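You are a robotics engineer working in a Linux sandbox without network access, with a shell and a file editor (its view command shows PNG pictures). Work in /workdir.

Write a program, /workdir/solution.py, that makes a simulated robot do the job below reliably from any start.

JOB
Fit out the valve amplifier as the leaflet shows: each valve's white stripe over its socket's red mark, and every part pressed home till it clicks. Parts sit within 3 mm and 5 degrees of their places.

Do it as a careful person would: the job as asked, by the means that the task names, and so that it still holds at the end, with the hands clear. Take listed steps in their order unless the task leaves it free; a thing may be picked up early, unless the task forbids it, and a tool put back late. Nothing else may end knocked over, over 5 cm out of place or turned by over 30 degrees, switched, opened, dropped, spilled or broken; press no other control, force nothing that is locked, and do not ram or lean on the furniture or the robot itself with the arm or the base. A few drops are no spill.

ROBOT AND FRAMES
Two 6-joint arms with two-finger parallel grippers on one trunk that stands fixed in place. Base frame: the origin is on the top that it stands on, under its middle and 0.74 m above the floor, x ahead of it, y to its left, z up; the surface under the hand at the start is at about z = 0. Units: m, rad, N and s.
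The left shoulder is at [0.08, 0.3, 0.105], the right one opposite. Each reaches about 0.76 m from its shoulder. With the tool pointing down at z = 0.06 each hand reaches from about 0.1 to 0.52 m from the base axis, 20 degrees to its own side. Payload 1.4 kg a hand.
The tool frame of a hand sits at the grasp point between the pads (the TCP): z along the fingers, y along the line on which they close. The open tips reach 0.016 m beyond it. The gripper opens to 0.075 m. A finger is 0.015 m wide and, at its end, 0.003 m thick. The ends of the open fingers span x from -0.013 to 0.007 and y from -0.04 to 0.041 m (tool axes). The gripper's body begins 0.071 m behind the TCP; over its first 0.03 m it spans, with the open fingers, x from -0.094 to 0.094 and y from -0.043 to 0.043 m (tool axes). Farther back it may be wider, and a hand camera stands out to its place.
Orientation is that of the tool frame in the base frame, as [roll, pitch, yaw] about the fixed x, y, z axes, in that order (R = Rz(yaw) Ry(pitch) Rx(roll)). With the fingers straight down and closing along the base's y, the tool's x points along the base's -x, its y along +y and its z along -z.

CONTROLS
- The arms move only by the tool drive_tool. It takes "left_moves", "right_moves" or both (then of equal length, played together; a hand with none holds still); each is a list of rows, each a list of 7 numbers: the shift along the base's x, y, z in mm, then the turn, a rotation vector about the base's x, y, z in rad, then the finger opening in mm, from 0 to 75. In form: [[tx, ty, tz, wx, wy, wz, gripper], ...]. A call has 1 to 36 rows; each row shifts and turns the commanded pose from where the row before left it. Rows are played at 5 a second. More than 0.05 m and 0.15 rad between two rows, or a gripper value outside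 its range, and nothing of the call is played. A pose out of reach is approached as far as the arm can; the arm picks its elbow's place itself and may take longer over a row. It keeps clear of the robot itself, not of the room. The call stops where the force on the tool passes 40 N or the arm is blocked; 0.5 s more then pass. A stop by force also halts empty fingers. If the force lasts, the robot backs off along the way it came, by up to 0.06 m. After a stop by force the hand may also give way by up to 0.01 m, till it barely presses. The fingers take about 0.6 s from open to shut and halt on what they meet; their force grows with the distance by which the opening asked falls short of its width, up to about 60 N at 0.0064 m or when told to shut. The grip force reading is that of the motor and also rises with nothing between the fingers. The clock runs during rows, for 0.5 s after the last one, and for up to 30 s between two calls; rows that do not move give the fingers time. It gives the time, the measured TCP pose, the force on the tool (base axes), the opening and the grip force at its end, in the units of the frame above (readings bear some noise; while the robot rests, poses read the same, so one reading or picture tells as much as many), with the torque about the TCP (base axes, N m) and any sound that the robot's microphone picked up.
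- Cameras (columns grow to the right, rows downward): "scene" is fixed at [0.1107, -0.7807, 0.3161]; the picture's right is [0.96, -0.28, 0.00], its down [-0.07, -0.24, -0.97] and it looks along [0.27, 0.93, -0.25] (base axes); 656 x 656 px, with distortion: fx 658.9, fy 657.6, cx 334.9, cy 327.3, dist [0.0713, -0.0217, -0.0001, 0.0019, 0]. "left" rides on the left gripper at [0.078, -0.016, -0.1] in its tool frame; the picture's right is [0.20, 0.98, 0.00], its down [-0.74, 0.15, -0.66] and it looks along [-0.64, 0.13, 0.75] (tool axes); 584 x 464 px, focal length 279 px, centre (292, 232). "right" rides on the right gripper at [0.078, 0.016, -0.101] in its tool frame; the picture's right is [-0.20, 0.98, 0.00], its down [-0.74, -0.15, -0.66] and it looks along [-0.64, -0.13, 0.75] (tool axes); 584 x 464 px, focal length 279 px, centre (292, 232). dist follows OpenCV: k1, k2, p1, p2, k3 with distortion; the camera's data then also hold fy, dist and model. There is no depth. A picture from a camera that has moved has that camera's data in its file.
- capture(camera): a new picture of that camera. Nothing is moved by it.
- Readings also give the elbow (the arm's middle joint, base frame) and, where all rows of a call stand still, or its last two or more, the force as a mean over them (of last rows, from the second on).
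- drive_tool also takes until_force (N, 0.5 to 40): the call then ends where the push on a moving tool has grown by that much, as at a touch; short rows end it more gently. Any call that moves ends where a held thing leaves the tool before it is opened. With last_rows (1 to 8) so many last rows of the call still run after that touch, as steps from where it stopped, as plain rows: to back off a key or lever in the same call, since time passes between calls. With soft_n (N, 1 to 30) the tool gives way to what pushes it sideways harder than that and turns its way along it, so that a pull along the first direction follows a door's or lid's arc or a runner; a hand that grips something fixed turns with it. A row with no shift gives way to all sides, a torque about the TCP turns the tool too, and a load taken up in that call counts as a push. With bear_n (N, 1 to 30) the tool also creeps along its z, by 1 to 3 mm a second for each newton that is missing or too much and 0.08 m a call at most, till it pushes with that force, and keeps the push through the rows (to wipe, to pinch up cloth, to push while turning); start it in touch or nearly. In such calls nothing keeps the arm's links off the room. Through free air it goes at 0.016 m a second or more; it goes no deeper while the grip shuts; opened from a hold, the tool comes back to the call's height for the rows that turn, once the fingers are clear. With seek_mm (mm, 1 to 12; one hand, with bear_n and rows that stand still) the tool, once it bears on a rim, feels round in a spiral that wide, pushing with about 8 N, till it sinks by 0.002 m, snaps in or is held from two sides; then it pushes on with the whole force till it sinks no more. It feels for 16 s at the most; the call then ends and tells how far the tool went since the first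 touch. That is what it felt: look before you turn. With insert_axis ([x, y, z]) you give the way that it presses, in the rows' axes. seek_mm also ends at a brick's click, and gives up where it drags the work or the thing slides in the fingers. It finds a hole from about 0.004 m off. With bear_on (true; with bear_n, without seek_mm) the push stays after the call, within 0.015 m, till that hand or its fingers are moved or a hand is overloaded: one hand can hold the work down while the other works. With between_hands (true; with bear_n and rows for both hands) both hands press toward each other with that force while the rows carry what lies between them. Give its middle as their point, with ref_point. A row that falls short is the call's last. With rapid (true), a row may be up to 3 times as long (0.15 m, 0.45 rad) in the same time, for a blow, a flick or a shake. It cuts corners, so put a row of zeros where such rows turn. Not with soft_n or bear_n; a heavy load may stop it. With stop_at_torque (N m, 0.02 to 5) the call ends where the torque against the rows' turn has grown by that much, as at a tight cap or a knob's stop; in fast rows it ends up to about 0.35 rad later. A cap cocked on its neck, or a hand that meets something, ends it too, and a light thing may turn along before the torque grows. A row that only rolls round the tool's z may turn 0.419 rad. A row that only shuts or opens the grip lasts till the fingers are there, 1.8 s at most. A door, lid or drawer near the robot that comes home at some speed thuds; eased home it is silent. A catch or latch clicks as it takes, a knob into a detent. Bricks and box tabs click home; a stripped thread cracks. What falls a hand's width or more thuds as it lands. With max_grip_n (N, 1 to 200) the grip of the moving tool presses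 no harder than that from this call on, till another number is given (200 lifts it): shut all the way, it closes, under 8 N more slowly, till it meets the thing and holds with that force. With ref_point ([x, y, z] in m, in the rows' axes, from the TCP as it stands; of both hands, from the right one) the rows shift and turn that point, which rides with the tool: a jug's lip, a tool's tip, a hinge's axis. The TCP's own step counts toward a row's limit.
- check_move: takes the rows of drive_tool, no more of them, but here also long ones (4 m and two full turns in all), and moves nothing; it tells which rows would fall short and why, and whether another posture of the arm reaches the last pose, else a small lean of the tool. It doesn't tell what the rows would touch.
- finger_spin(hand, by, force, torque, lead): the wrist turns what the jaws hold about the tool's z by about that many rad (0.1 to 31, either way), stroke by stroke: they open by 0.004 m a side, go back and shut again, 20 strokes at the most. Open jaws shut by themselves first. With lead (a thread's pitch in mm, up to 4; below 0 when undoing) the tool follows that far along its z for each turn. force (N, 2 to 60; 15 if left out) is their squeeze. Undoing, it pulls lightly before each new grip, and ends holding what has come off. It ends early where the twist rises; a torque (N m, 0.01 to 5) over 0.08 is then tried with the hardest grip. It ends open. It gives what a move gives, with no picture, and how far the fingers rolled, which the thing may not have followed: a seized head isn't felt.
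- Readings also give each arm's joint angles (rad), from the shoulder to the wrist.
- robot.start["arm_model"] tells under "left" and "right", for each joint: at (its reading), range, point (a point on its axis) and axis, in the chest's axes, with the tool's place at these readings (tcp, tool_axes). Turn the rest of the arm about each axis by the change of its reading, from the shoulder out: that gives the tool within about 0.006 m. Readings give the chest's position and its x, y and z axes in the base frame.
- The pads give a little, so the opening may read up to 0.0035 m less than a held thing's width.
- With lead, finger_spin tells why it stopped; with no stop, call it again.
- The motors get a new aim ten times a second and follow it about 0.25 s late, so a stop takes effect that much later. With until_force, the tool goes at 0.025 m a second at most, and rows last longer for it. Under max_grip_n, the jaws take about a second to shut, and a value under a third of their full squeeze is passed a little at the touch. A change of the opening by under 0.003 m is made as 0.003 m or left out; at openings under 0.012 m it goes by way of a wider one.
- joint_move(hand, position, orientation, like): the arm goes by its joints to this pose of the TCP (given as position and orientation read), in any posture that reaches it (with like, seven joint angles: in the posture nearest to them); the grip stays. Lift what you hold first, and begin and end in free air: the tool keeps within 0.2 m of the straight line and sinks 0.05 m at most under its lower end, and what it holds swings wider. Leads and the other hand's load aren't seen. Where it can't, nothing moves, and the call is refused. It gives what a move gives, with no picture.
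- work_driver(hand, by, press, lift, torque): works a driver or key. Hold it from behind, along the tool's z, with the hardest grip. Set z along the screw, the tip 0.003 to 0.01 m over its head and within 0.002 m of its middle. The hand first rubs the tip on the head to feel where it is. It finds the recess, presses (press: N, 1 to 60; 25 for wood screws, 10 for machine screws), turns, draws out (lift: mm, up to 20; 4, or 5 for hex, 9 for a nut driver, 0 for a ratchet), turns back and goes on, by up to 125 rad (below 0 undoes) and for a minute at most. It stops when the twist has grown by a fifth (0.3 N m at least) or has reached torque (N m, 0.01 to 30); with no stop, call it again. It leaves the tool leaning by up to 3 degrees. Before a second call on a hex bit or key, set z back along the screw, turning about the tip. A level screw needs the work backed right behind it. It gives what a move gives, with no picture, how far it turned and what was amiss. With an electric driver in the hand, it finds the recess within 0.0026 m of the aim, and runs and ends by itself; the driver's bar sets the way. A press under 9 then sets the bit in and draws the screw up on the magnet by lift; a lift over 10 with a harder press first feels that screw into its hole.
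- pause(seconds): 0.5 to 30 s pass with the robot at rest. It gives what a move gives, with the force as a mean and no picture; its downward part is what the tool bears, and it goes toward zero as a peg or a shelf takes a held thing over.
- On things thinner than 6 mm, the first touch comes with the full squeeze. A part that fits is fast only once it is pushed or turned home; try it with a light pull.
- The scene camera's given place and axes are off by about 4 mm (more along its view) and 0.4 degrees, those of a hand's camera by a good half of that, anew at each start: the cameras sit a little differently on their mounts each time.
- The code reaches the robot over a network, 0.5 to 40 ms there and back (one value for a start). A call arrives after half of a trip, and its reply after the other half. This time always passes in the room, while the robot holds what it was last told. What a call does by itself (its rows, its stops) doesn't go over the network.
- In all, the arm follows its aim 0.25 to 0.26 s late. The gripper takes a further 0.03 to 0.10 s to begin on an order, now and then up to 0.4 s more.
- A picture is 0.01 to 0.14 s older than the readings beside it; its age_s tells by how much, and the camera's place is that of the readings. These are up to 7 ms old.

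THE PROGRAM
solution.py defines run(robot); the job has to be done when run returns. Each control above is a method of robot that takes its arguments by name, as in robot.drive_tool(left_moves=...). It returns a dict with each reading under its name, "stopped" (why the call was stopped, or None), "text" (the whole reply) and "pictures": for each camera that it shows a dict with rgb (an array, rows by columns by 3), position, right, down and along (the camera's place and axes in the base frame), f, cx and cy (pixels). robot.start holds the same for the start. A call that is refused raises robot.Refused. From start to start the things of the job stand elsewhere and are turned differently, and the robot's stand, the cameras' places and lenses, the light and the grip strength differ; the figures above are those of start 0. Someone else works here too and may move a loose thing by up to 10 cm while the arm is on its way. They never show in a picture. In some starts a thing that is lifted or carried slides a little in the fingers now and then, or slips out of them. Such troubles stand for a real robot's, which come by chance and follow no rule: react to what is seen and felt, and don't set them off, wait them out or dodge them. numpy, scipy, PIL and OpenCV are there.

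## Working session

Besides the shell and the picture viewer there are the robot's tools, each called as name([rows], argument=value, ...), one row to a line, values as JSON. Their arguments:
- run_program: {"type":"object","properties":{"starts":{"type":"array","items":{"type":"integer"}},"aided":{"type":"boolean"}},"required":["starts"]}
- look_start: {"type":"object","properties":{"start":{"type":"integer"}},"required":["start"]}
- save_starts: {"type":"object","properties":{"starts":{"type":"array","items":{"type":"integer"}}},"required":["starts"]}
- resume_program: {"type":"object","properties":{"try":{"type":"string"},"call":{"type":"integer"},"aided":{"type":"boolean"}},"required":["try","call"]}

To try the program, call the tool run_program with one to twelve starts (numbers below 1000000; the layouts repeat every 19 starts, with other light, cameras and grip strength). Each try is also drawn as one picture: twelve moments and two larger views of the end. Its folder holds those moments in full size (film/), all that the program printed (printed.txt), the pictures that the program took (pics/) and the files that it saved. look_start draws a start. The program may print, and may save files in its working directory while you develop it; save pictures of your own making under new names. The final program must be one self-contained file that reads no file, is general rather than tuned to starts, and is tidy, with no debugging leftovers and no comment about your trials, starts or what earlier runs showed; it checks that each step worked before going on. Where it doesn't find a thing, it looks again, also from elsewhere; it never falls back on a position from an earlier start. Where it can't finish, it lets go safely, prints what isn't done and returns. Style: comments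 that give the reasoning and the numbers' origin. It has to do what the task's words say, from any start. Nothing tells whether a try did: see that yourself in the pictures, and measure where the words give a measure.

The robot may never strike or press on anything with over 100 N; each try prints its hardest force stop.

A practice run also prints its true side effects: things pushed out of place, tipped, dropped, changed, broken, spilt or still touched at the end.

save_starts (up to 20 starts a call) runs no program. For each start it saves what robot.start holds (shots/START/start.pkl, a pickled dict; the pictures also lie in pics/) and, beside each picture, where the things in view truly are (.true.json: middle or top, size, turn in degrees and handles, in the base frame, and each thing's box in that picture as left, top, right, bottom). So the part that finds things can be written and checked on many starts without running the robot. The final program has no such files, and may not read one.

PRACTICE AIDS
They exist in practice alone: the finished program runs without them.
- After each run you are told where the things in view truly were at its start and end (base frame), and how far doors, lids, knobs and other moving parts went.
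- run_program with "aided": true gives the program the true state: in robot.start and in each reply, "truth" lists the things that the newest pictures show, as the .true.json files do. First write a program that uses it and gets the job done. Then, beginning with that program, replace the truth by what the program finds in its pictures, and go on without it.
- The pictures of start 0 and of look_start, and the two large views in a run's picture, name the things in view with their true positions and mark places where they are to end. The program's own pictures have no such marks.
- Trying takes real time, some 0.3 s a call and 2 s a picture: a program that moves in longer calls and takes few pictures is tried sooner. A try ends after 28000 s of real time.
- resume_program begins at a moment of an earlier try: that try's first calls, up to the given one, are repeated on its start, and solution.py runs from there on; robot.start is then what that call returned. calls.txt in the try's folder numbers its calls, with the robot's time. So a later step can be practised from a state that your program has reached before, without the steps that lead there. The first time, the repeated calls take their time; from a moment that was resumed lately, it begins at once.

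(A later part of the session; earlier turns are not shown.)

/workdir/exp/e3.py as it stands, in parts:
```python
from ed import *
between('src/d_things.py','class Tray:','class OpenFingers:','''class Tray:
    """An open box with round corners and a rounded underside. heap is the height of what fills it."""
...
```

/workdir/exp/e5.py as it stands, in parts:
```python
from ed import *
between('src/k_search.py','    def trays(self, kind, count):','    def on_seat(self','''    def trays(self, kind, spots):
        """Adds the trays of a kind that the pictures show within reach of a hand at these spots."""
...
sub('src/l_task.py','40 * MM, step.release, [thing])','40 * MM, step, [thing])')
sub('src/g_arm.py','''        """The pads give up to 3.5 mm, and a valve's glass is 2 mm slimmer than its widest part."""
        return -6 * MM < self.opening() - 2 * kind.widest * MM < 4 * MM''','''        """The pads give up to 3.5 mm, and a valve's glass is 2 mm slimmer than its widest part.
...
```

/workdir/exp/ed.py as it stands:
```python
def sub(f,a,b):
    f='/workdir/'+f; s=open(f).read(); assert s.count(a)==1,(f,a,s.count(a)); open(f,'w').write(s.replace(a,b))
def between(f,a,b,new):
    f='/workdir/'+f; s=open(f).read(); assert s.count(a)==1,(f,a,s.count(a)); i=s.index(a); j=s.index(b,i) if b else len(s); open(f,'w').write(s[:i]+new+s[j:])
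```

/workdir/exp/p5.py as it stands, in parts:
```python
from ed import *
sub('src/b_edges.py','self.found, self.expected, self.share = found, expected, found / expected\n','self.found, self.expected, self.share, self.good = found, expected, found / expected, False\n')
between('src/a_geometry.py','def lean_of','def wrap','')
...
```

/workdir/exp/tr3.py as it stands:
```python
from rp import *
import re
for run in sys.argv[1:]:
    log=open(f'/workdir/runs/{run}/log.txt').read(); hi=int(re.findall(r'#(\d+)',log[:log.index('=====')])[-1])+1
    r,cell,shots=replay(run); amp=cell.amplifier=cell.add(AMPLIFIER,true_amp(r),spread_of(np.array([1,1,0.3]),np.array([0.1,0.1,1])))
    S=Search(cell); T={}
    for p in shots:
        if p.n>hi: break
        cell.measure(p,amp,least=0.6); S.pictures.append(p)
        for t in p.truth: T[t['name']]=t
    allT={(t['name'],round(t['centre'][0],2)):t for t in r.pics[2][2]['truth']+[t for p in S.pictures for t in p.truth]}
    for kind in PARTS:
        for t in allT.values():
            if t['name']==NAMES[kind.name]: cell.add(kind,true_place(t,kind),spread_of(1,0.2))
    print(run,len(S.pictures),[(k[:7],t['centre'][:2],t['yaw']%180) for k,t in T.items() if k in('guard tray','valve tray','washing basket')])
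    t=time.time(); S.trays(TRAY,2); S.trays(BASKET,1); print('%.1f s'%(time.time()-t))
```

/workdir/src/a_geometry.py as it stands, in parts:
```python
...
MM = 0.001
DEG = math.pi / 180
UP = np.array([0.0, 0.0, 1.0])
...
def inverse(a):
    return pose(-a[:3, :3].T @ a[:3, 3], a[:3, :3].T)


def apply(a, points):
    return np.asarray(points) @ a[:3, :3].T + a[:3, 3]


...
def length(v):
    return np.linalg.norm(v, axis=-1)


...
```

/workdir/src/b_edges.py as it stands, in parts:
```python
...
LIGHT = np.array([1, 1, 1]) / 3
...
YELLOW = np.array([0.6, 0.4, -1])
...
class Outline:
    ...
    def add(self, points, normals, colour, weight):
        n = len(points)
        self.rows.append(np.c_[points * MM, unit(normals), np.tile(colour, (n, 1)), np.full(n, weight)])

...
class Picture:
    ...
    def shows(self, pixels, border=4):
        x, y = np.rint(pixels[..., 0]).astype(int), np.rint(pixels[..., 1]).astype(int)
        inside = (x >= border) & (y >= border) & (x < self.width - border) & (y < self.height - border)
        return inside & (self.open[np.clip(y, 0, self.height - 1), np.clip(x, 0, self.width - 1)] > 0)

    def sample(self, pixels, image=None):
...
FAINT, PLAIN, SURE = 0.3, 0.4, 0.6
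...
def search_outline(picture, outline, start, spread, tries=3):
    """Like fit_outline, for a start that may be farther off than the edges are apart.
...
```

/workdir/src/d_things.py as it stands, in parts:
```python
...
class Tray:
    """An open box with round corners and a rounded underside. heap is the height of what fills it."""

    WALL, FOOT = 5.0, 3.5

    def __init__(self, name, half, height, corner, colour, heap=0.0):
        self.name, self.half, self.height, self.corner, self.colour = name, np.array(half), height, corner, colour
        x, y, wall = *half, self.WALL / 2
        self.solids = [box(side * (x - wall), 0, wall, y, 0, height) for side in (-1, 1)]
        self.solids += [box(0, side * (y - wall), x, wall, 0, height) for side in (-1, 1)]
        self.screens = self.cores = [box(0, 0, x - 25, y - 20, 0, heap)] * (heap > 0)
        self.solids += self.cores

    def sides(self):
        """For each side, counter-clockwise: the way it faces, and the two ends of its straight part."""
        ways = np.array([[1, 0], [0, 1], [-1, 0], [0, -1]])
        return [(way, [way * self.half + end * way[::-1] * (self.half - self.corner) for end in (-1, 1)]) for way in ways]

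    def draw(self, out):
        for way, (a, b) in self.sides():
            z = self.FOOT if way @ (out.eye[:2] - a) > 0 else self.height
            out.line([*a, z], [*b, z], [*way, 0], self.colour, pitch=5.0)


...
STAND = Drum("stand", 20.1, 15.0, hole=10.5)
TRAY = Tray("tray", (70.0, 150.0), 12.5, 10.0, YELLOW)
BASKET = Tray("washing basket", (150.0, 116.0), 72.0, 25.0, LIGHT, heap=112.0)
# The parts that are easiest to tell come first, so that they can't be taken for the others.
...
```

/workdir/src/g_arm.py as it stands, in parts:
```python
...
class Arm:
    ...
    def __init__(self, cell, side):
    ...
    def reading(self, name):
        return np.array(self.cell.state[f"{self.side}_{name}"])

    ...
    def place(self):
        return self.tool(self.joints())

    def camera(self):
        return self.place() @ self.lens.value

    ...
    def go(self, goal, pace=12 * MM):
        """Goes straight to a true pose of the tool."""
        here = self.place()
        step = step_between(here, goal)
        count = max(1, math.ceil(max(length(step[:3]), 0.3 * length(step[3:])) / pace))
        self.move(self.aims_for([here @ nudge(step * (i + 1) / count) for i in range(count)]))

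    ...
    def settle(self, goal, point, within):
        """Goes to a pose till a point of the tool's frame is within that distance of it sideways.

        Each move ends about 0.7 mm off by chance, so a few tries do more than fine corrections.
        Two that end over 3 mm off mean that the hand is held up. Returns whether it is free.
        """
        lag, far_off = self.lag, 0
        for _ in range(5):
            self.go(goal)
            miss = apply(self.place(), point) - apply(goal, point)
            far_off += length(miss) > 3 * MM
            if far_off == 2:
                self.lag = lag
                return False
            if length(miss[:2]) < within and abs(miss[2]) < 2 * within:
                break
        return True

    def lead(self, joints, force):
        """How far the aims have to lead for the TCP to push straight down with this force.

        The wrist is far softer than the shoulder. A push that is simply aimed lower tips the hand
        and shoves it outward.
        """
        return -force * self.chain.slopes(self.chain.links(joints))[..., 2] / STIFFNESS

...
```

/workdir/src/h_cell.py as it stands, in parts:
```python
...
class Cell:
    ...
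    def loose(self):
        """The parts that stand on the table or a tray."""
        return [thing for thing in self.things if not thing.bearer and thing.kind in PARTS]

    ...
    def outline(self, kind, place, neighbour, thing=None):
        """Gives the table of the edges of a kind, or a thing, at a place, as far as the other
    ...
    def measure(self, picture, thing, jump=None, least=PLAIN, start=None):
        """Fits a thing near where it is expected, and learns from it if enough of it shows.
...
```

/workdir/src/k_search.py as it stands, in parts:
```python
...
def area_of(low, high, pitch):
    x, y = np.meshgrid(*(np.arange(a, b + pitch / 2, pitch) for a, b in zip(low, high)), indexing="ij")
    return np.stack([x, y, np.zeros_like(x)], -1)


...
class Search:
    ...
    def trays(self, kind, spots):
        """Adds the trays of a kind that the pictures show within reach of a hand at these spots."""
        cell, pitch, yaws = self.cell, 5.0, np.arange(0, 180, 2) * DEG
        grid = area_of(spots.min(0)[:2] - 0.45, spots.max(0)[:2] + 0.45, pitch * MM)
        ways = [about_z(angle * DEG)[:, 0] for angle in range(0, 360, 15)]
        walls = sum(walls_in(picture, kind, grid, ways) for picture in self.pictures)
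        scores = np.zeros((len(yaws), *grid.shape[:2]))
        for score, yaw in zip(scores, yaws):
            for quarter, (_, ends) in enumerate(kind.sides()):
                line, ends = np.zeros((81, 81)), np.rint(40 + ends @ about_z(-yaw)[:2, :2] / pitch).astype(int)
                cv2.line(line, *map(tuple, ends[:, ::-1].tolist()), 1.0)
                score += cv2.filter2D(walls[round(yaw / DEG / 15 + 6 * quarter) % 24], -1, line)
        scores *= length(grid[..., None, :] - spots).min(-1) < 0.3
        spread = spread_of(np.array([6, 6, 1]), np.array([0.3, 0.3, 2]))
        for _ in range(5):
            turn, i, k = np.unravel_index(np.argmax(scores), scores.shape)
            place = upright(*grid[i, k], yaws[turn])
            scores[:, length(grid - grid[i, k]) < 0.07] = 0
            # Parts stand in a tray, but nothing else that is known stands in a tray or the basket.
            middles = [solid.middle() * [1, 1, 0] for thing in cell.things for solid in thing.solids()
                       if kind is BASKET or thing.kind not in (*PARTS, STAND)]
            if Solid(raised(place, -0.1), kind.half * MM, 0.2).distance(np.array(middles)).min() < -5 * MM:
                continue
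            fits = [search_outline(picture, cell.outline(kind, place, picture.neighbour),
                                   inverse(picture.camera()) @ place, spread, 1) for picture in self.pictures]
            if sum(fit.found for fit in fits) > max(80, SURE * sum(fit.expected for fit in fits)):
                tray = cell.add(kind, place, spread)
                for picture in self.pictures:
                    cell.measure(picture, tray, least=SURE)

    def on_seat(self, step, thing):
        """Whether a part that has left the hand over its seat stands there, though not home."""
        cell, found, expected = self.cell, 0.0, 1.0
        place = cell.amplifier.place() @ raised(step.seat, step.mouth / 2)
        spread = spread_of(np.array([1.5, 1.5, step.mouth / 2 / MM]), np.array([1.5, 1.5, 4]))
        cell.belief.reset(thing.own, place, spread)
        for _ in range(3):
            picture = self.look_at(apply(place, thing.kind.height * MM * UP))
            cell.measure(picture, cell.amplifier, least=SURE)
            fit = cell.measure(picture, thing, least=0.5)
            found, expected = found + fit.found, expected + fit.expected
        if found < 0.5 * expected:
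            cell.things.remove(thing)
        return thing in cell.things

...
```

```bash
cd /workdir/exp && cat > e8.py <<'EOF'
from ed import *
between('src/g_arm.py','''        Two that end over 3 mm off''','    def lead(self','''        Returns whether the hand is free: one that is held up stays over 3 mm off, and soon bears
        more than the 7 N that friction accounts for.
        """
        lag = self.lag
        for _ in range(5):
            self.go(goal)
            miss = apply(self.place(), point) - apply(goal, point)
            if length(miss) > 3 * MM and self.reading("wrist_force")[2] > 7:
                self.lag = lag
                return False
            if length(miss[:2]) < within and abs(miss[2]) < 2 * within:
                return True
        return length(miss) < 4 * MM

''')
between('src/k_search.py','''            scores[:, length(grid - grid[i, k]) < 0.07] = 0''','    def on_seat(self','''            inside = apply(place, MM * (area_of(-kind.half / 2, kind.half / 2, 10) + kind.height * UP))
            tints, fits = [], []
            for picture in self.pictures:
                back = inverse(picture.camera())
                pixels = picture.pixels(apply(back, inside))
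                colours = picture.sample(pixels)[picture.shows(pixels)]
                tints += list(colours @ kind.filling / (colours.mean(-1) + 10))
                fits.append(search_outline(picture, cell.outline(kind, place, picture.neighbour), back @ place, spread, 1))
            # Other straight edges may pass for the walls, but what lies between those is grey.
            there = np.median(tints + [0]) > 0.25 and sum(fit.found - 0.55 * fit.expected for fit in fits) > 5
            print(kind.name,grid[i,k],yaws[turn]/DEG,'%.2f %.0f'%(np.median(tints+[0]),sum(fit.found - 0.55 * fit.expected for fit in fits)),there)
            scores[:, length(grid - grid[i, k]) < (0.3 if there else 0.07)] = 0
            if there:
                tray = cell.add(kind, place, spread)
                for picture in self.pictures:
                    cell.measure(picture, tray, least=SURE)

''')
sub('src/d_things.py','''    """An open box with round corners and a rounded underside. heap is the height of what fills it."""''','''    """An open box with round corners and a rounded underside, filled up to the height heap."""''')
sub('src/d_things.py','''    def __init__(self, name, half, height, corner, colour, heap=0.0):
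        self.name, self.half, self.height, self.corner, self.colour = name, np.array(half), height, corner, colour
''','''    def __init__(self, name, half, height, corner, colour, filling, heap=0.0):
        self.name, self.half, self.height, self.corner = name, np.array(half), height, corner
        self.colour, self.filling = colour, filling
''')
sub('src/d_things.py','12.5, 10.0, YELLOW)','12.5, 10.0, YELLOW, YELLOW)')
sub('src/d_things.py','25.0, LIGHT, heap=112.0)','25.0, LIGHT, TEAL, heap=112.0)')
sub('src/b_edges.py','''BRASS = ''','''TEAL = np.array([-1, 0.5, 0.5])
BRASS = ''')
s=open('tr3.py').read()
s=s.replace("S.trays(TRAY,2); S.trays(BASKET,1)","spots=np.array([t.place()[:3,3] for t in cell.loose() if 'knob' in t.kind.name]); S.trays(TRAY,spots); S.trays(BASKET,spots)")
open('tr3.py','w').write(s)
EOF
python3 e8.py; (python3 tr3.py 037_start141 037_start149 037_start150 036_start162 035_start143 > ../tmp/s0.txt 2>&1 &) ; python3 tr3.py 037_start151 037_start155 037_start165 035_start140 034_start136 > ../tmp/s1.txt 2>&1; sleep 10; cat ../tmp/s0.txt ../tmp/s1.txt | awk '!/False/ || $(NF-2)>0.12' | sed 's/washing //'
```

```text
037_start141 15 [('valve t', [0.356, 0.255], 97.0), ('washing', [0.375, -0.528], 0.0), ('guard t', [0.355, -0.256], 97.0)]
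tray [0.356 0.258 0.   ] 98.0 0.33 220 True
tray [ 0.356 -0.257  0.   ] 96.0 0.37 178 True
tray [-0.054 -0.272  0.   ] 90.0 0.26 -118 False
basket [ 0.381 -0.527  0.   ] 0.0 0.41 96 True
20.2 s
037_start149 10 [('valve t', [0.359, 0.274], 95.0), ('washing', [0.375, -0.528], 0.0), ('guard t', [0.35, -0.21], 96.0)]
tray [0.359 0.274 0.   ] 94.0 0.36 210 True
tray [ 0.349 -0.211  0.   ] 96.0 0.41 127 True
basket [ 0.364 -0.526  0.   ] 0.0 0.41 33 True
14.5 s
037_start150 11 [('valve t', [0.359, 0.259], 90.0), ('washing', [0.375, -0.528], 0.0), ('guard t', [0.368, -0.237], 101.0)]
tray [0.362 0.261 0.   ] 90.0 0.29 187 True
tray [ 0.367 -0.239  0.   ] 100.0 0.33 196 True
basket [ 0.372 -0.529  0.   ] 0.0 0.48 85 True
17.5 s
036_start162 11 [('washing', [0.375, -0.428], 0.0), ('valve t', [0.342, 0.374], 99.0), ('guard t', [0.37, -0.145], 90.0)]
tray [ 0.368 -0.147  0.   ] 90.0 0.37 153 True
tray [0.348 0.378 0.   ] 98.0 0.36 160 True
tray [-0.217 -0.592  0.   ] 0.0 0.48 -93 False
basket [ 0.373 -0.332  0.   ] 0.0 0.21 71 False
basket [ 0.328 -0.427  0.   ] 0.0 0.44 -1 False
14.5 s
035_start143 12 [('washing', [0.375, -0.428], 0.0), ('valve t', [0.342, 0.374], 99.0), ('guard t', [0.37, -0.145], 90.0)]
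tray [0.343 0.373 0.   ] 100.0 0.37 186 True
tray [ 0.368 -0.142  0.   ] 90.0 0.39 135 True
basket [ 0.318 -0.427  0.   ] 0.0 0.42 -22 False
basket [ 0.378 -0.337  0.   ] 178.0 0.35 20 True
14.9 s
037_start151 8 [('guard t', [0.37, -0.289], 79.0), ('washing', [0.375, -0.528], 0.0), ('valve t', [0.356, 0.307], 91.0)]
tray [0.355 0.308 0.   ] 90.0 0.30 190 True
tray [ 0.37  -0.292  0.   ] 78.0 0.33 146 True
tray [0.105 0.568 0.   ] 164.0 0.26 -34 False
basket [ 0.37  -0.527  0.   ] 0.0 0.47 39 True
basket [0.035 0.383 0.   ] 0.0 0.13 -15 False
12.8 s
037_start155 15 [('washing', [0.375, -0.428], 0.0), ('valve t', [0.349, 0.402], 91.0), ('guard t', [0.353, -0.175], 88.0)]
tray [0.352 0.401 0.   ] 90.0 0.28 289 True
tray [ 0.352 -0.174  0.   ] 88.0 0.29 251 True
basket [ 0.372 -0.429  0.   ] 0.0 0.50 74 True
20.4 s
037_start165 13 [('valve t', [0.346, 0.232], 81.0), ('guard t', [0.367, -0.317], 92.0), ('washing', [0.375, -0.578], 0.0)]
tray [0.347 0.234 0.   ] 82.0 0.39 225 True
tray [ 0.367 -0.316  0.   ] 92.0 0.43 156 True
basket [ 0.377 -0.581  0.   ] 0.0 0.40 6 True
17.5 s
035_start140 10 [('washing', [0.375, -0.428], 0.0), ('valve t', [0.362, 0.398], 90.0), ('guard t', [0.37, -0.145], 90.0)]
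tray [ 0.369 -0.148  0.   ] 90.0 0.30 223 True
tray [0.359 0.402 0.   ] 90.0 0.29 145 True
13.9 s
034_start136 10 [('washing', [0.375, -0.428], 0.0), ('guard t', [0.353, -0.175], 88.0), ('valve t', [0.349, 0.402], 91.0)]
tray [0.352 0.406 0.   ] 90.0 0.32 141 True
tray [ 0.352 -0.174  0.   ] 88.0 0.38 132 True
basket [ 0.372 -0.429  0.   ] 0.0 0.44 61 True
13.9 s
```

```bash
cd /workdir && wc -l src/* && cat src/k_search.py
```

```text
   154 src/a_geometry.py
   249 src/b_edges.py
    49 src/b_maps.py
    49 src/c_hand.py
   197 src/d_things.py
    97 src/e_belief.py
    94 src/f_chain.py
   230 src/g_arm.py
   138 src/h_cell.py
   150 src/i_plan.py
   119 src/j_grasp.py
    48 src/j_views.py
   315 src/k_search.py
   151 src/l_task.py
   147 src/m_seat.py
    96 src/n_job.py
  2283 total


# ---------------------------------------------------------------- looking for things

def area_of(low, high, pitch):
    x, y = np.meshgrid(*(np.arange(a, b + pitch / 2, pitch) for a, b in zip(low, high)), indexing="ij")
    return np.stack([x, y, np.zeros_like(x)], -1)


# The part of the table that the hands reach, and the part that both of them reach.
TABLE, MIDDLE = ((-0.14, -0.5), (0.62, 0.52)), ((0.14, -0.22), (0.5, 0.32))


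def lookouts(arm):
    """Tool poses all round an arm's foot, high enough to pass over what stands on the table."""
    around, out, turn, tilt = (grid.ravel() for grid in np.meshgrid(
        arm.sign * np.arange(-120, 41, 16) * DEG, [0.14, 0.2, 0.26, 0.32], np.arange(-90, 91, 30) * DEG,
        np.array([-22, -8, 6, 20]) * DEG))
    return poses(arm.base + np.c_[out * np.cos(around), out * np.sin(around), np.full(len(out), 0.195)],
                 tool_turn(around + turn, tilt))


def scan(cell, picture, maps, kind, grid, yaw=0.0, thing=None, block=16):
    """Scores a kind's outline at each point of a grid: the share on edges, and the share in view."""
    out = np.zeros((2, *grid.shape[:2]))
    back = inverse(picture.camera())
    for i in range(0, grid.shape[0], block):
        for k in range(0, grid.shape[1], block):
            points = grid[i:i + block, k:k + block]
            some = apply(back, points[::5, ::5] + 0.02 * UP)
            if not (picture.shows(picture.pixels(some)) & (length(some) < 0.6)).any():
                continue
            # Within a block the outline hardly changes, so that of its middle is shifted about.
            place = upright(*points.mean((0, 1)), yaw)
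            eye = inverse(back @ place)[:3, 3]
            table, whole = cell.outline(kind, place, picture.neighbour, thing)(eye), Outline(eye)
            kind.draw(whole)
            thin = 1 + len(table) // 130
            shifts = (points - place[:3, 3]).reshape(-1, 3) @ back[:3, :3].T
            scores = np.reshape(maps.score(table[::thin], back @ place, shifts), (2, *points.shape[:2]))
            out[:, i:i + block, k:k + block] = scores * thin / whole.table()[:, 9].sum()
    return out


def amplifier_in(cell, picture):
    """The amplifier's pose on the table and in the camera's frame, if the picture shows it well.

    The two may disagree, since the camera may still be degrees off.
    """
    grid, yaws, maps = area_of(*MIDDLE, 8 * MM), np.arange(0, 360, 6) * DEG, EdgeMaps(picture, 4)
    found, in_sight = np.swapaxes([scan(cell, picture, maps, AMPLIFIER, grid, yaw, cell.amplifier) for yaw in yaws], 0, 1)
    scores, fits = found / (in_sight + 0.3), []
    for _ in range(4):
        turn, i, k = np.unravel_index(np.argmax(scores), scores.shape)
        place = upright(*grid[i, k], yaws[turn])
        outline = cell.outline(AMPLIFIER, place, picture.neighbour, cell.amplifier)
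        fits.append((search_outline(picture, outline, inverse(picture.camera()) @ place, spread_of(10, 3)), place))
        scores[(np.abs(wrap(yaws - yaws[turn])) < 0.4)[:, None, None] & (length(grid - grid[i, k]) < 0.04)] = 0
    # The amplifier's outline turned by half a turn has a share of up to 0.56.
    fit, place = max(fits, key=lambda pair: pair[0].found * pair[0].share)
    return (place, fit.place) if fit.share > 0.63 and fit.found > 150 else None


def walls_in(picture, kind, grid, ways):
    """For each way that it may face and each point, what a picture says for a tray's wall there."""
    maps, camera, out = EdgeMaps(picture, 3), picture.camera(), []
    eye = camera[:3, 3]
    for way in ways:
        facing = (eye - grid) @ way > 0
        points = grid + np.where(facing, kind.FOOT, kind.height)[..., None] * MM * UP
        normals = np.cross(points - eye, np.cross(UP, way)) @ camera[:3, :3]
        found, shows = maps.at(apply(inverse(camera), points), normals, tuple(kind.colour))
        out.append((found - 0.2 * shows) * np.minimum(0.35 / length(points - eye), 1) ** 2)
    return np.array(out)


def stripe_in(cell, picture, valve):
    """How far a valve's white stripe stands out in a picture (about 1 if clearly), and its yaw."""
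    kind, camera = valve.kind, picture.camera()
    outline = cell.outline(kind, valve.place(), picture.neighbour, valve)
    fit = search_outline(picture, outline, inverse(camera) @ valve.place(), spread_of(3, np.array([0.7, 0.7, 0.1])))
    angles = np.arange(0, 360, 2) * DEG
    out = np.c_[np.sin(angles), -np.cos(angles), np.zeros(len(angles))]
    points = MM * (kind.radius * out[:, None] + np.linspace(3, kind.base - 3, 7)[:, None] * UP)
    pixels = picture.pixels(apply(fit.place, points))
    others = [screen.moved(thing.place()) for thing in cell.things if thing is not valve for screen in thing.kind.screens]
    clear = ~hidden(others, camera[:3, 3], apply(valve.place(), points[:, 3])) & picture.shows(pixels).all(1)
    clear &= out @ unit(inverse(fit.place)[:3, 3]) > 0.25
    # White is bright in all three colours, and the stripe is 14 degrees wide and runs all the way up.
    white = np.quantile(picture.sample(pixels).min(-1), 0.25, axis=1)
    beside = np.maximum(np.roll(white, 9), np.roll(white, -9))
    contrast = (white - beside) / (beside + 30) * clear * np.roll(clear, 9) * np.roll(clear, -9) * fit.holds(PLAIN)
    best = np.argmax(contrast)
    weights = np.maximum(contrast - contrast[best] / 2, 0) * (out @ out[best] > 0.9) + 1e-9
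    return contrast[best], yaw_of(valve.place()) + np.angle(weights @ np.exp(1j * angles))


class Search:
    """The pictures taken since the parts last moved, and what they show."""

    def __init__(self, cell):
        self.cell, self.pictures, self.scans = cell, [], {}
        self.grid = area_of(*TABLE, 3 * MM)

    @staticmethod
    def clarity(arm, camera, points, screens=()):
        """How well each point shows from a camera pose: 1 up to 0.3 m, 0 out of sight."""
        seen = apply(inverse(camera), points)
        shows = arm.blank.shows(arm.blank.pixels(seen), 15) & ~hidden(screens, camera[:3, 3], points)
        return shows * np.minimum(0.3 / length(seen), 1) ** 3

    def look_at(self, points, weights=1.0, arms=None):
        """Takes a picture from a new side, of as many as can be of the points least seen so far."""
        cell, points = self.cell, points.reshape(-1, 3)
        screens = [screen.moved(thing.place()) for thing in cell.things for screen in thing.kind.screens]
        need = weights * np.ones(len(points))
        for picture in self.pictures:
            need *= 0.25 ** self.clarity(picture.arm, picture.camera(), points, screens)
        eyes = np.reshape([picture.camera()[:3, 3] for picture in self.pictures], (-1, 3))

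        def worth(view, screens=()):
            arm, tool = view
            camera = tool @ arm.lens.value
            return need @ self.clarity(arm, camera, points, screens) * length(eyes - camera[:3, 3]).min(initial=0.1)
        views = []
        for arm in arms or cell.arms:
            tools = lookouts(arm)
            joints, slack = arm.solve(tools)
            free = np.flatnonzero(slack > 0.12)
            free = free[Room(cell, arm, 0.0, postures=cell.other(arm).parked).gap(joints[free]) > 18 * MM]
            views += [(arm, tool) for tool in tools[free]]
        arm, tool = max(sorted(views, key=worth)[-60:], key=lambda view: worth(view, screens))
        park(cell, cell.other(arm))
        arm.order = 0.0
        travel(cell, arm, tool)
        self.pictures.append(Shot(cell, arm))
        return self.pictures[-1]

    def sight(self, picture):
        """Learns from the amplifier, if it shows where it is expected or elsewhere."""
        cell = self.cell
        if cell.amplifier and cell.measure(picture, cell.amplifier, least=SURE).good:
            return True
        found = amplifier_in(cell, picture)
        if found is None:
            return False
        spread = spread_of(np.array([20, 20, 0.3]), np.array([0.1, 0.1, 6]))
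        if not cell.amplifier:
            cell.amplifier = cell.add(AMPLIFIER, found[0], spread)
        elif picture.arm.calibrations:
            cell.belief.reset(cell.amplifier.own, found[0], spread)
        return cell.measure(picture, cell.amplifier, least=SURE, start=found[1]).good

    def amplifier(self):
        """Finds the amplifier, and sees to it that each arm has been calibrated by two views of it."""
        cell, arms = self.cell, self.cell.arms
        deck = area_of((-0.11, -0.08), (0.11, 0.08), 0.04) + AMPLIFIER.DECK * MM * UP
        for _ in range(14):
            points = apply(cell.amplifier.place(), deck) if cell.amplifier else area_of(*MIDDLE, 0.04) + 0.05 * UP
            picture = self.look_at(points, arms=arms)
            if self.sight(picture):
                picture.arm.calibrations += 1
                arms = [arm for arm in (picture.arm, cell.other(picture.arm)) if arm.calibrations < 2][:1]
                if not arms:
                    return
        raise Trouble("the amplifier is not to be seen")

    def evidence(self, kind):
        """For each point of the table, what all pictures together say for a kind standing there."""
        grid, total = self.grid + kind.stands * MM * UP, 0.0
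        for picture in self.pictures:
            if (kind, picture) not in self.scans:
                found, in_sight = scan(self.cell, picture, EdgeMaps(picture, 2), kind, grid)
                # The pictures may disagree by some millimetres.
                excess = cv2.dilate(found - kind.chance * in_sight, np.ones((5, 5)))
                self.scans[kind, picture] = excess * np.minimum(0.35 / length(grid - picture.camera()[:3, 3]), 1) ** 2
            total = total + self.scans[kind, picture]
        taken = Room.POST[:1] + [solid for thing in self.cell.things for solid in thing.solids()]
        for solid in taken:
            total[solid.distance(grid + 0.01 * UP) < (kind.widest - 4) * MM] = 0
        total = cv2.blur(total, (3, 3))
        if kind in (BRASS_KNOB, SILVER_KNOB):
            # An empty stand looks much like a knob, but at least as much like itself.
            total[cv2.dilate(self.evidence(STAND), np.ones((11, 11))) > 0.7 * total] = 0
        return total

    def part(self, kind):
        """Looks till one more part of a kind stands out, closer where there may be one."""
        cell, table = self.cell, area_of(*TABLE, 0.04).reshape(-1, 3)
        out = np.min([length(table - arm.base) for arm in cell.arms], 0)
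        table = table[(0.08 < out) & (out < 0.52)]
        # The parts came in sets, so one is likelier near the others.
        likely = 1 + 4 * sum(np.exp(-(length(table - thing.place()[:3, 3]) / 0.14) ** 2) for thing in cell.loose())
        for looks in range(20):
            evidence = self.evidence(kind)
            best = np.unravel_index(np.argmax(evidence), evidence.shape)
            spot = self.grid[best] + kind.stands * MM * UP
            rival = evidence[length(self.grid - self.grid[best]) > 0.04].max()
            # Other things gather up to 0.15, a grey part on a grey table sometimes no more. After
            # some further looks it is enough that nothing else comes near.
            if evidence[best] > 0.3 or looks >= 4 and evidence[best] > max(0.1, 2.5 * rival):
                break
            picture = self.look_at(np.vstack([table, spot + kind.height * MM / 2 * UP]),
                                   np.r_[likely * np.ones(len(table)), 2000 * max(evidence[best] - 0.07, 0)])
            cell.measure(picture, cell.amplifier, least=SURE)
        else:
            raise Trouble(f"no {kind.name} is to be seen")
        keyed = isinstance(kind, Valve)
        thing = cell.add(kind, pose(spot), spread_of(np.array([5, 5, 0.4 if keyed else 2]), 0.2))
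        views = sorted(self.pictures, key=lambda picture: -self.scans[kind, picture][best])[:3]
        for picture in views:
            cell.measure(picture, thing)
        if keyed:
            cell.add(STAND, raised(thing.place(), -STAND.height * MM), spread_of(3, 0.2))
        return thing

    def trays(self, kind, spots):
        """Adds the trays of a kind that the pictures show within reach of a hand at these spots."""
        cell, pitch, yaws = self.cell, 5.0, np.arange(0, 180, 2) * DEG
        grid = area_of(spots.min(0)[:2] - 0.45, spots.max(0)[:2] + 0.45, pitch * MM)
        ways = [about_z(angle * DEG)[:, 0] for angle in range(0, 360, 15)]
        walls = sum(walls_in(picture, kind, grid, ways) for picture in self.pictures)
        scores = np.zeros((len(yaws), *grid.shape[:2]))
        for score, yaw in zip(scores, yaws):
            for quarter, (_, ends) in enumerate(kind.sides()):
                line, ends = np.zeros((81, 81)), np.rint(40 + ends @ about_z(-yaw)[:2, :2] / pitch).astype(int)
                cv2.line(line, *map(tuple, ends[:, ::-1].tolist()), 1.0)
                score += cv2.filter2D(walls[round(yaw / DEG / 15 + 6 * quarter) % 24], -1, line)
        scores *= length(grid[..., None, :] - spots).min(-1) < 0.3
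        spread = spread_of(np.array([6, 6, 1]), np.array([0.3, 0.3, 2]))
        for _ in range(5):
            turn, i, k = np.unravel_index(np.argmax(scores), scores.shape)
            place = upright(*grid[i, k], yaws[turn])
            inside = apply(place, MM * (area_of(-kind.half / 2, kind.half / 2, 10) + kind.height * UP))
            tints, fits = [], []
            for picture in self.pictures:
                back = inverse(picture.camera())
                pixels = picture.pixels(apply(back, inside))
                colours = picture.sample(pixels)[picture.shows(pixels)]
                tints += list(colours @ kind.filling / (colours.mean(-1) + 10))
                fits.append(search_outline(picture, cell.outline(kind, place, picture.neighbour), back @ place, spread, 1))
            # Other straight edges may pass for the walls, but what lies between those is grey.
            there = np.median(tints + [0]) > 0.25 and sum(fit.found - 0.55 * fit.expected for fit in fits) > 5
            print(kind.name,grid[i,k],yaws[turn]/DEG,'%.2f %.0f'%(np.median(tints+[0]),sum(fit.found - 0.55 * fit.expected for fit in fits)),there)
            scores[:, length(grid - grid[i, k]) < (0.3 if there else 0.07)] = 0
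            if there:
                tray = cell.add(kind, place, spread)
                for picture in self.pictures:
                    cell.measure(picture, tray, least=SURE)

    def on_seat(self, step, thing):
        """Whether a part that has left the hand over its seat stands there, though not home."""
        cell, found, expected = self.cell, 0.0, 1.0
        place = cell.amplifier.place() @ raised(step.seat, step.mouth / 2)
        spread = spread_of(np.array([1.5, 1.5, step.mouth / 2 / MM]), np.array([1.5, 1.5, 4]))
        cell.belief.reset(thing.own, place, spread)
        for _ in range(3):
            picture = self.look_at(apply(place, thing.kind.height * MM * UP))
            cell.measure(picture, cell.amplifier, least=SURE)
            fit = cell.measure(picture, thing, least=0.5)
            found, expected = found + fit.found, expected + fit.expected
        if found < 0.5 * expected:
            cell.things.remove(thing)
        return thing in cell.things

    def stripe(self, valve):
        """Finds a valve's yaw. A gleam may pass for the stripe in one picture, but not in two."""
        cell, sightings = self.cell, {}
        around = np.arange(0, 360, 30) * DEG
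        points = apply(valve.place(), MM * np.c_[20 * np.cos(around), 20 * np.sin(around), np.full(12, 6)])
        for _ in range(8):
            for picture in self.pictures:
                if picture not in sightings:
                    sightings[picture] = stripe_in(cell, picture, valve)
            contrast, yaws = np.array(list(sightings.values())).T
            agree = np.abs(wrap(yaws[:, None] - yaws)) < 10 * DEG
            votes = agree @ np.clip(contrast - 0.2, 0, 0.5)
            if votes.max() > 0.7:
                chosen = agree[np.argmax(votes)] & (contrast > 0.2)
                yaw = np.angle(contrast[chosen] @ np.exp(1j * yaws[chosen]))
                valve.own.value = upright(*valve.place()[:3, 3], yaw)
                cell.belief.reset(valve.own, valve.own.value, spread_of(np.array([2, 2, 0.4]), np.array([0.2, 0.2, 4])))
                for picture in np.array(list(sightings))[chosen]:
                    cell.measure(picture, valve)
                return
            guess = yaws[np.argmax(votes)] - math.pi / 2 - yaw_of(valve.place())
            self.look_at(points, 1 + 100 * votes.max() * (np.cos(around - guess) > 0.8))
        raise Trouble(f"the stripe of a {valve.kind.name} is not to be seen")


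def survey(cell, steps):
    """Finds the amplifier and the parts for these steps, whatever was believed before."""
    for arm in cell.arms:
        park(cell, arm)
    strays = [thing for thing in cell.loose() if steps[0].over_seat(cell, thing)]
    # Stands that are empty stay where they are; the others are found again with their valves.
    stands = [stand for stand in cell.things if stand.kind is STAND and
              all(length((stand.place() - thing.place())[:2, 3]) > 30 * MM for thing in cell.loose())]
    cell.things = [thing for thing in cell.things if thing is cell.amplifier or thing.bearer] + strays + stands
    search = Search(cell)
    search.amplifier()
    strays = [thing for thing in strays if search.on_seat(steps[0], thing)]
    for kind in PARTS:
        for step in steps[len(strays):]:
            if step.kind is kind:
                search.part(kind)
    for thing in cell.loose():
        if isinstance(thing.kind, Valve) and thing not in strays:
            search.stripe(thing)
    # Only for a knob does the hand go so low that a tray's rim or the basket may be in its way.
    spots = np.array([thing.place()[:3, 3] for thing in cell.loose() if thing.kind in (BRASS_KNOB, SILVER_KNOB)])
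    for spot in spots:
        search.look_at(spot + area_of((-0.12, -0.12), (0.12, 0.12), 0.04))
    for kind in (TRAY, BASKET):
        search.trays(kind, spots)
```

```bash
cd /workdir && cat exp/tr3.py exp/build.py exp/dev.py exp/ed.py
```

```text
from rp import *
import re
for run in sys.argv[1:]:
    log=open(f'/workdir/runs/{run}/log.txt').read(); hi=int(re.findall(r'#(\d+)',log[:log.index('=====')])[-1])+1
    r,cell,shots=replay(run); amp=cell.amplifier=cell.add(AMPLIFIER,true_amp(r),spread_of(np.array([1,1,0.3]),np.array([0.1,0.1,1])))
    S=Search(cell); T={}
    for p in shots:
        if p.n>hi: break
        cell.measure(p,amp,least=0.6); S.pictures.append(p)
        for t in p.truth: T[t['name']]=t
    allT={(t['name'],round(t['centre'][0],2)):t for t in r.pics[2][2]['truth']+[t for p in S.pictures for t in p.truth]}
    for kind in PARTS:
        for t in allT.values():
            if t['name']==NAMES[kind.name]: cell.add(kind,true_place(t,kind),spread_of(1,0.2))
    print(run,len(S.pictures),[(k[:7],t['centre'][:2],t['yaw']%180) for k,t in T.items() if k in('guard tray','valve tray','washing basket')])
    t=time.time(); spots=np.array([t.place()[:3,3] for t in cell.loose() if 'knob' in t.kind.name]); S.trays(TRAY,spots); S.trays(BASKET,spots); print('%.1f s'%(time.time()-t))
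import glob,sys
src=''.join(open(f).read() for f in sorted(glob.glob('/workdir/src/[a-z]_*.py')))
for f in sys.argv[1:]: src+='\n\n'+open(f).read()
open('/workdir/solution.py','w').write(src)
compile(src,'solution.py','exec')
import pickle, time as _time, traceback
np.set_printoptions(precision=1,suppress=True,linewidth=200)
_LOG=open('log.txt','w')
def say(*a): print(*a,file=_LOG,flush=True)
def overlay(picture,items,S=2,gamma=0.7):
    im=cv2.resize(((picture.rgb[...,::-1]/255)**gamma*255).astype(np.uint8),None,fx=S,fy=S,interpolation=cv2.INTER_CUBIC)
    for table,place in items:
        s=EdgeSearch(picture,table,place,3)
        if not len(s.points): continue
        gap,tr=s.pull(s.shift(place),0.8)
        for p,t in zip(s.pixels,tr):
            cv2.circle(im,tuple(np.rint(((p+0.5)*S-0.5)*8).astype(int)),8,(0,255,0) if t>0.6 else (0,0,255),-1,cv2.LINE_AA,3)
    return np.ascontiguousarray(im[::-1,::-1])
def lean_of(a): return math.acos(min(1.0,a[2,2]))
U6=np.array([1e3]*3+[57.3]*3)
class Spy:
    def __init__(s,robot): s.r=robot; s.Refused=robot.Refused; s.start=robot.start; s.n=0; s.truth=robot.start.get('truth'); s.pics=[]; s.calls=[]; s.last=robot.start
    def __getattr__(s,name):
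        def call(**k):
            r=getattr(s.r,name)(**k); s.n+=1
            if r.get('truth'): s.truth=r['truth']
            s.calls.append((name,k,r))
            if name=='capture': s.pics.append((s.n,k['camera'],r,s.last))
            else:
                s.last=r
                h='left' if 'left_moves' in k or k.get('hand')=='left' else 'right'
                extra={a:b for a,b in r.items() if not a.startswith(('left_','right_','chest')) and 'joints allow' not in a and a not in('text','time','truth','pictures','stops so far') and b}
                say('  #%d'%s.n,h[0],len(k.get(h+'_moves',[])),np.array(r[h+'_position'])*1e3,'F',np.array(r.get(h+'_mean force',r[h+'_wrist_force'])),'w%.1f'%(r[h+'_gripper_width']*1e3),extra or '')
            return r
        return call
    def save(s): pickle.dump(s.pics,open('log.pkl','wb')); pickle.dump([(n,k,r) for n,k,r in s.calls if n!='capture'],open('moves.pkl','wb'))
NAMES={'amplifier':'valve amplifier','large valve':'large valve','small valve':'small valve','guard':'valve guard','shield can':'shield can','brass knob':'balance knob','silver knob':'volume knob'}
def true_place(t,kind):
    z=t['foot_top_z'][0]+(0.014 if isinstance(kind,Valve) else 0)
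    return upright(*t['centre'][:2],z,t['yaw']*DEG)
def truth_of(cell,thing):
    c=[t for t in cell.robot.truth or [] if t['name']==NAMES.get(thing.kind.name)]
    if not c: return None
    return min(c,key=lambda t: length(np.array(t['centre'][:2])-thing.place()[:2,3]))
def fmt(P): return '%s y%.1f l%.1f'%(P[:3,3]*1e3,yaw_of(P)/DEG,lean_of(P)/DEG)
def from_truth(cell):
    out={}
    for kind in (AMPLIFIER,LARGE_VALVE,SMALL_VALVE,GUARD,CAN,BRASS_KNOB,SILVER_KNOB):
        out[kind]=[cell.add(kind,true_place(t,kind),spread_of(np.array([0.4,0.4,0.4]),np.array([0.2,0.2,1 if kind is not GUARD else 3]))) for t in sorted(cell.robot.truth,key=lambda t:t['centre'][0]) if t['name']==NAMES[kind.name]]
    return out
#HOOKS
def hook(owner,name,after=None,before=None):
    old=owner[name] if isinstance(owner,dict) else getattr(owner,name)
    def new(*a,**k):
        if before: before(*a,**k)
        r=old(*a,**k)
        if after: after(r,*a,**k)
        return r
    if isinstance(owner,dict): owner[name]=new
    else: setattr(owner,name,new)
G=globals(); DEV={}
def _pre(cell,p,t,*a,**k): DEV['was']=inverse(p.camera())@t.place(); DEV['cell']=cell
def _m(f,cell,p,t,*a,**k):
    tr=truth_of(cell,t) if t.kind.name in NAMES else None
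    rel=''; step=DEV.get('step')
    if isinstance(t.bearer,Arm) and step is not None:
        rel='rel '+fmt(inverse(cell.amplifier.place()@step.seat)@t.place())
        ta=truth_of(cell,cell.amplifier)
        if ta: DEV['amp']=true_place(ta,AMPLIFIER)
        if tr and 'amp' in DEV: rel+=' T '+str((inverse(DEV['amp']@step.seat)@true_place(tr,t.kind))[:3,3]*1e3)+' y%.0f l%s'%(wrap(tr['yaw']*DEG-yaw_of(DEV['amp']))/DEG,tr['tilt'])
    elif tr: rel=fmt(t.place())+' | T %s %s %s'%(np.rint(np.array(tr['centre'][:2]+tr['foot_top_z'][:1])*1e3),tr['yaw'],tr['tilt'])
    else: rel=fmt(t.place())
    if f.found>0: say('  see #%d'%p.n,p.arm.side[0],t.kind.name[:9],'%.2f %.0f'%(f.share,f.found),'' if f.good else 'BAD','sur',step_between(DEV['was'],f.place)*U6,rel)
    p.items=getattr(p,'items',[])+[(cell.outline(t.kind,t.place(),p.neighbour,t)(inverse(f.place)[:3,3]),f.place)]
    if DEV.get('shown') is not None and DEV['shown'] is not p: flush()
    DEV['shown']=p
def flush():
    p=DEV.get('shown')
    if p is not None: cv2.imwrite('ov_%03d.jpg'%p.n,overlay(p,p.items))
hook(Cell,'measure',_m,_pre)
hook(Shot,'__init__',lambda r,s,cell,arm:setattr(s,'n',cell.robot.n))
hook(Cell,'find_fingers',lambda r,c,a:say('fingers',a.side,r))
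hook(G,'fit_part',before=lambda cell,step:(DEV.update(step=step),say('=====',step.name,'t=%.0f'%cell.state['time'])))
hook(G,'take',before=lambda cell,thing,step,g,**k:say('== take',g.arm.side,'cost %.1f tilt %.0f heading %.0f put %.0f'%(g.cost,g.tilt/DEG,g.heading/DEG,g.put_heading/DEG)))
hook(G,'twist',before=lambda cell,v,step,angle,g:say('== twist',angle/DEG))
hook(G,'bare_spots',lambda r,cell:say('== relay spots',len(r),r[:4,:2].ravel()*1e3))
hook(Seating,'call_helper',lambda r,s:len(s.eyes)<2 and say('== no helper'))
hook(G,'amplifier_in',lambda r,c,p:say('== amp',None if r is None else fmt(r[0])))
hook(G,'stripe_in',lambda r,c,p,v:r[0]>0.1 and say('  stripe #%d'%p.n,v.kind.name[:5],'%.0f %.2f %.0f'%(v.place()[0,3]*1e3,r[0],wrap(r[1])/DEG)))
def _ev(r,s,kind):
    if kind is STAND: return
    i=np.unravel_index(np.argmax(r),r.shape); say('  evid',kind.name[:6],len(s.pictures),'%.2f'%r[i],s.grid[i][:2]*1e3,'rival %.2f'%r[length(s.grid-s.grid[i])>0.04].max())
hook(Search,'evidence',_ev)
hook(Search,'trays',lambda r,s,kind,spots:say('== trays',kind.name,[fmt(t.place()) for t in s.cell.things if t.kind is kind]))
hook(Seating,'note_rim',before=lambda s:say('   rim',fmt(s.offset()),'depth %.1f'%(s.depth()*1e3)))
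hook(Seating,'enter',lambda r,s:say('   in',fmt(s.offset()),'depth %.1f'%(s.depth()*1e3)))
hook(Seating,'regrip',before=lambda s:say('== regrip'))
hook(Trouble,'__init__',before=lambda s,*a:say('== TROUBLE',a,[f.name for f in traceback.extract_stack()[4:-2] if f.name!='new']))
def _quit(r,s,*a):
    if isinstance(s,NoWay): return
    DEV['troubles']=DEV.get('troubles',0)+1
    if 'to be seen' in a[0] or DEV['troubles']>3: raise KeyError(a[0])
hook(Trouble,'__init__',_quit)
_run=run
def run(robot):
    robot=Spy(robot); t=_time.process_time()
    try: _run(robot)
    except KeyError as e: print('QUIT',e)
    finally:
        robot.save(); flush(); import resource; say('== cpu %.0f %d'%(_time.process_time()-t,resource.getrusage(0).ru_maxrss//1000))
def sub(f,a,b):
    f='/workdir/'+f; s=open(f).read(); assert s.count(a)==1,(f,a,s.count(a)); open(f,'w').write(s.replace(a,b))
def between(f,a,b,new):
    f='/workdir/'+f; s=open(f).read(); assert s.count(a)==1,(f,a,s.count(a)); i=s.index(a); j=s.index(b,i) if b else len(s); open(f,'w').write(s[:i]+new+s[j:])
```

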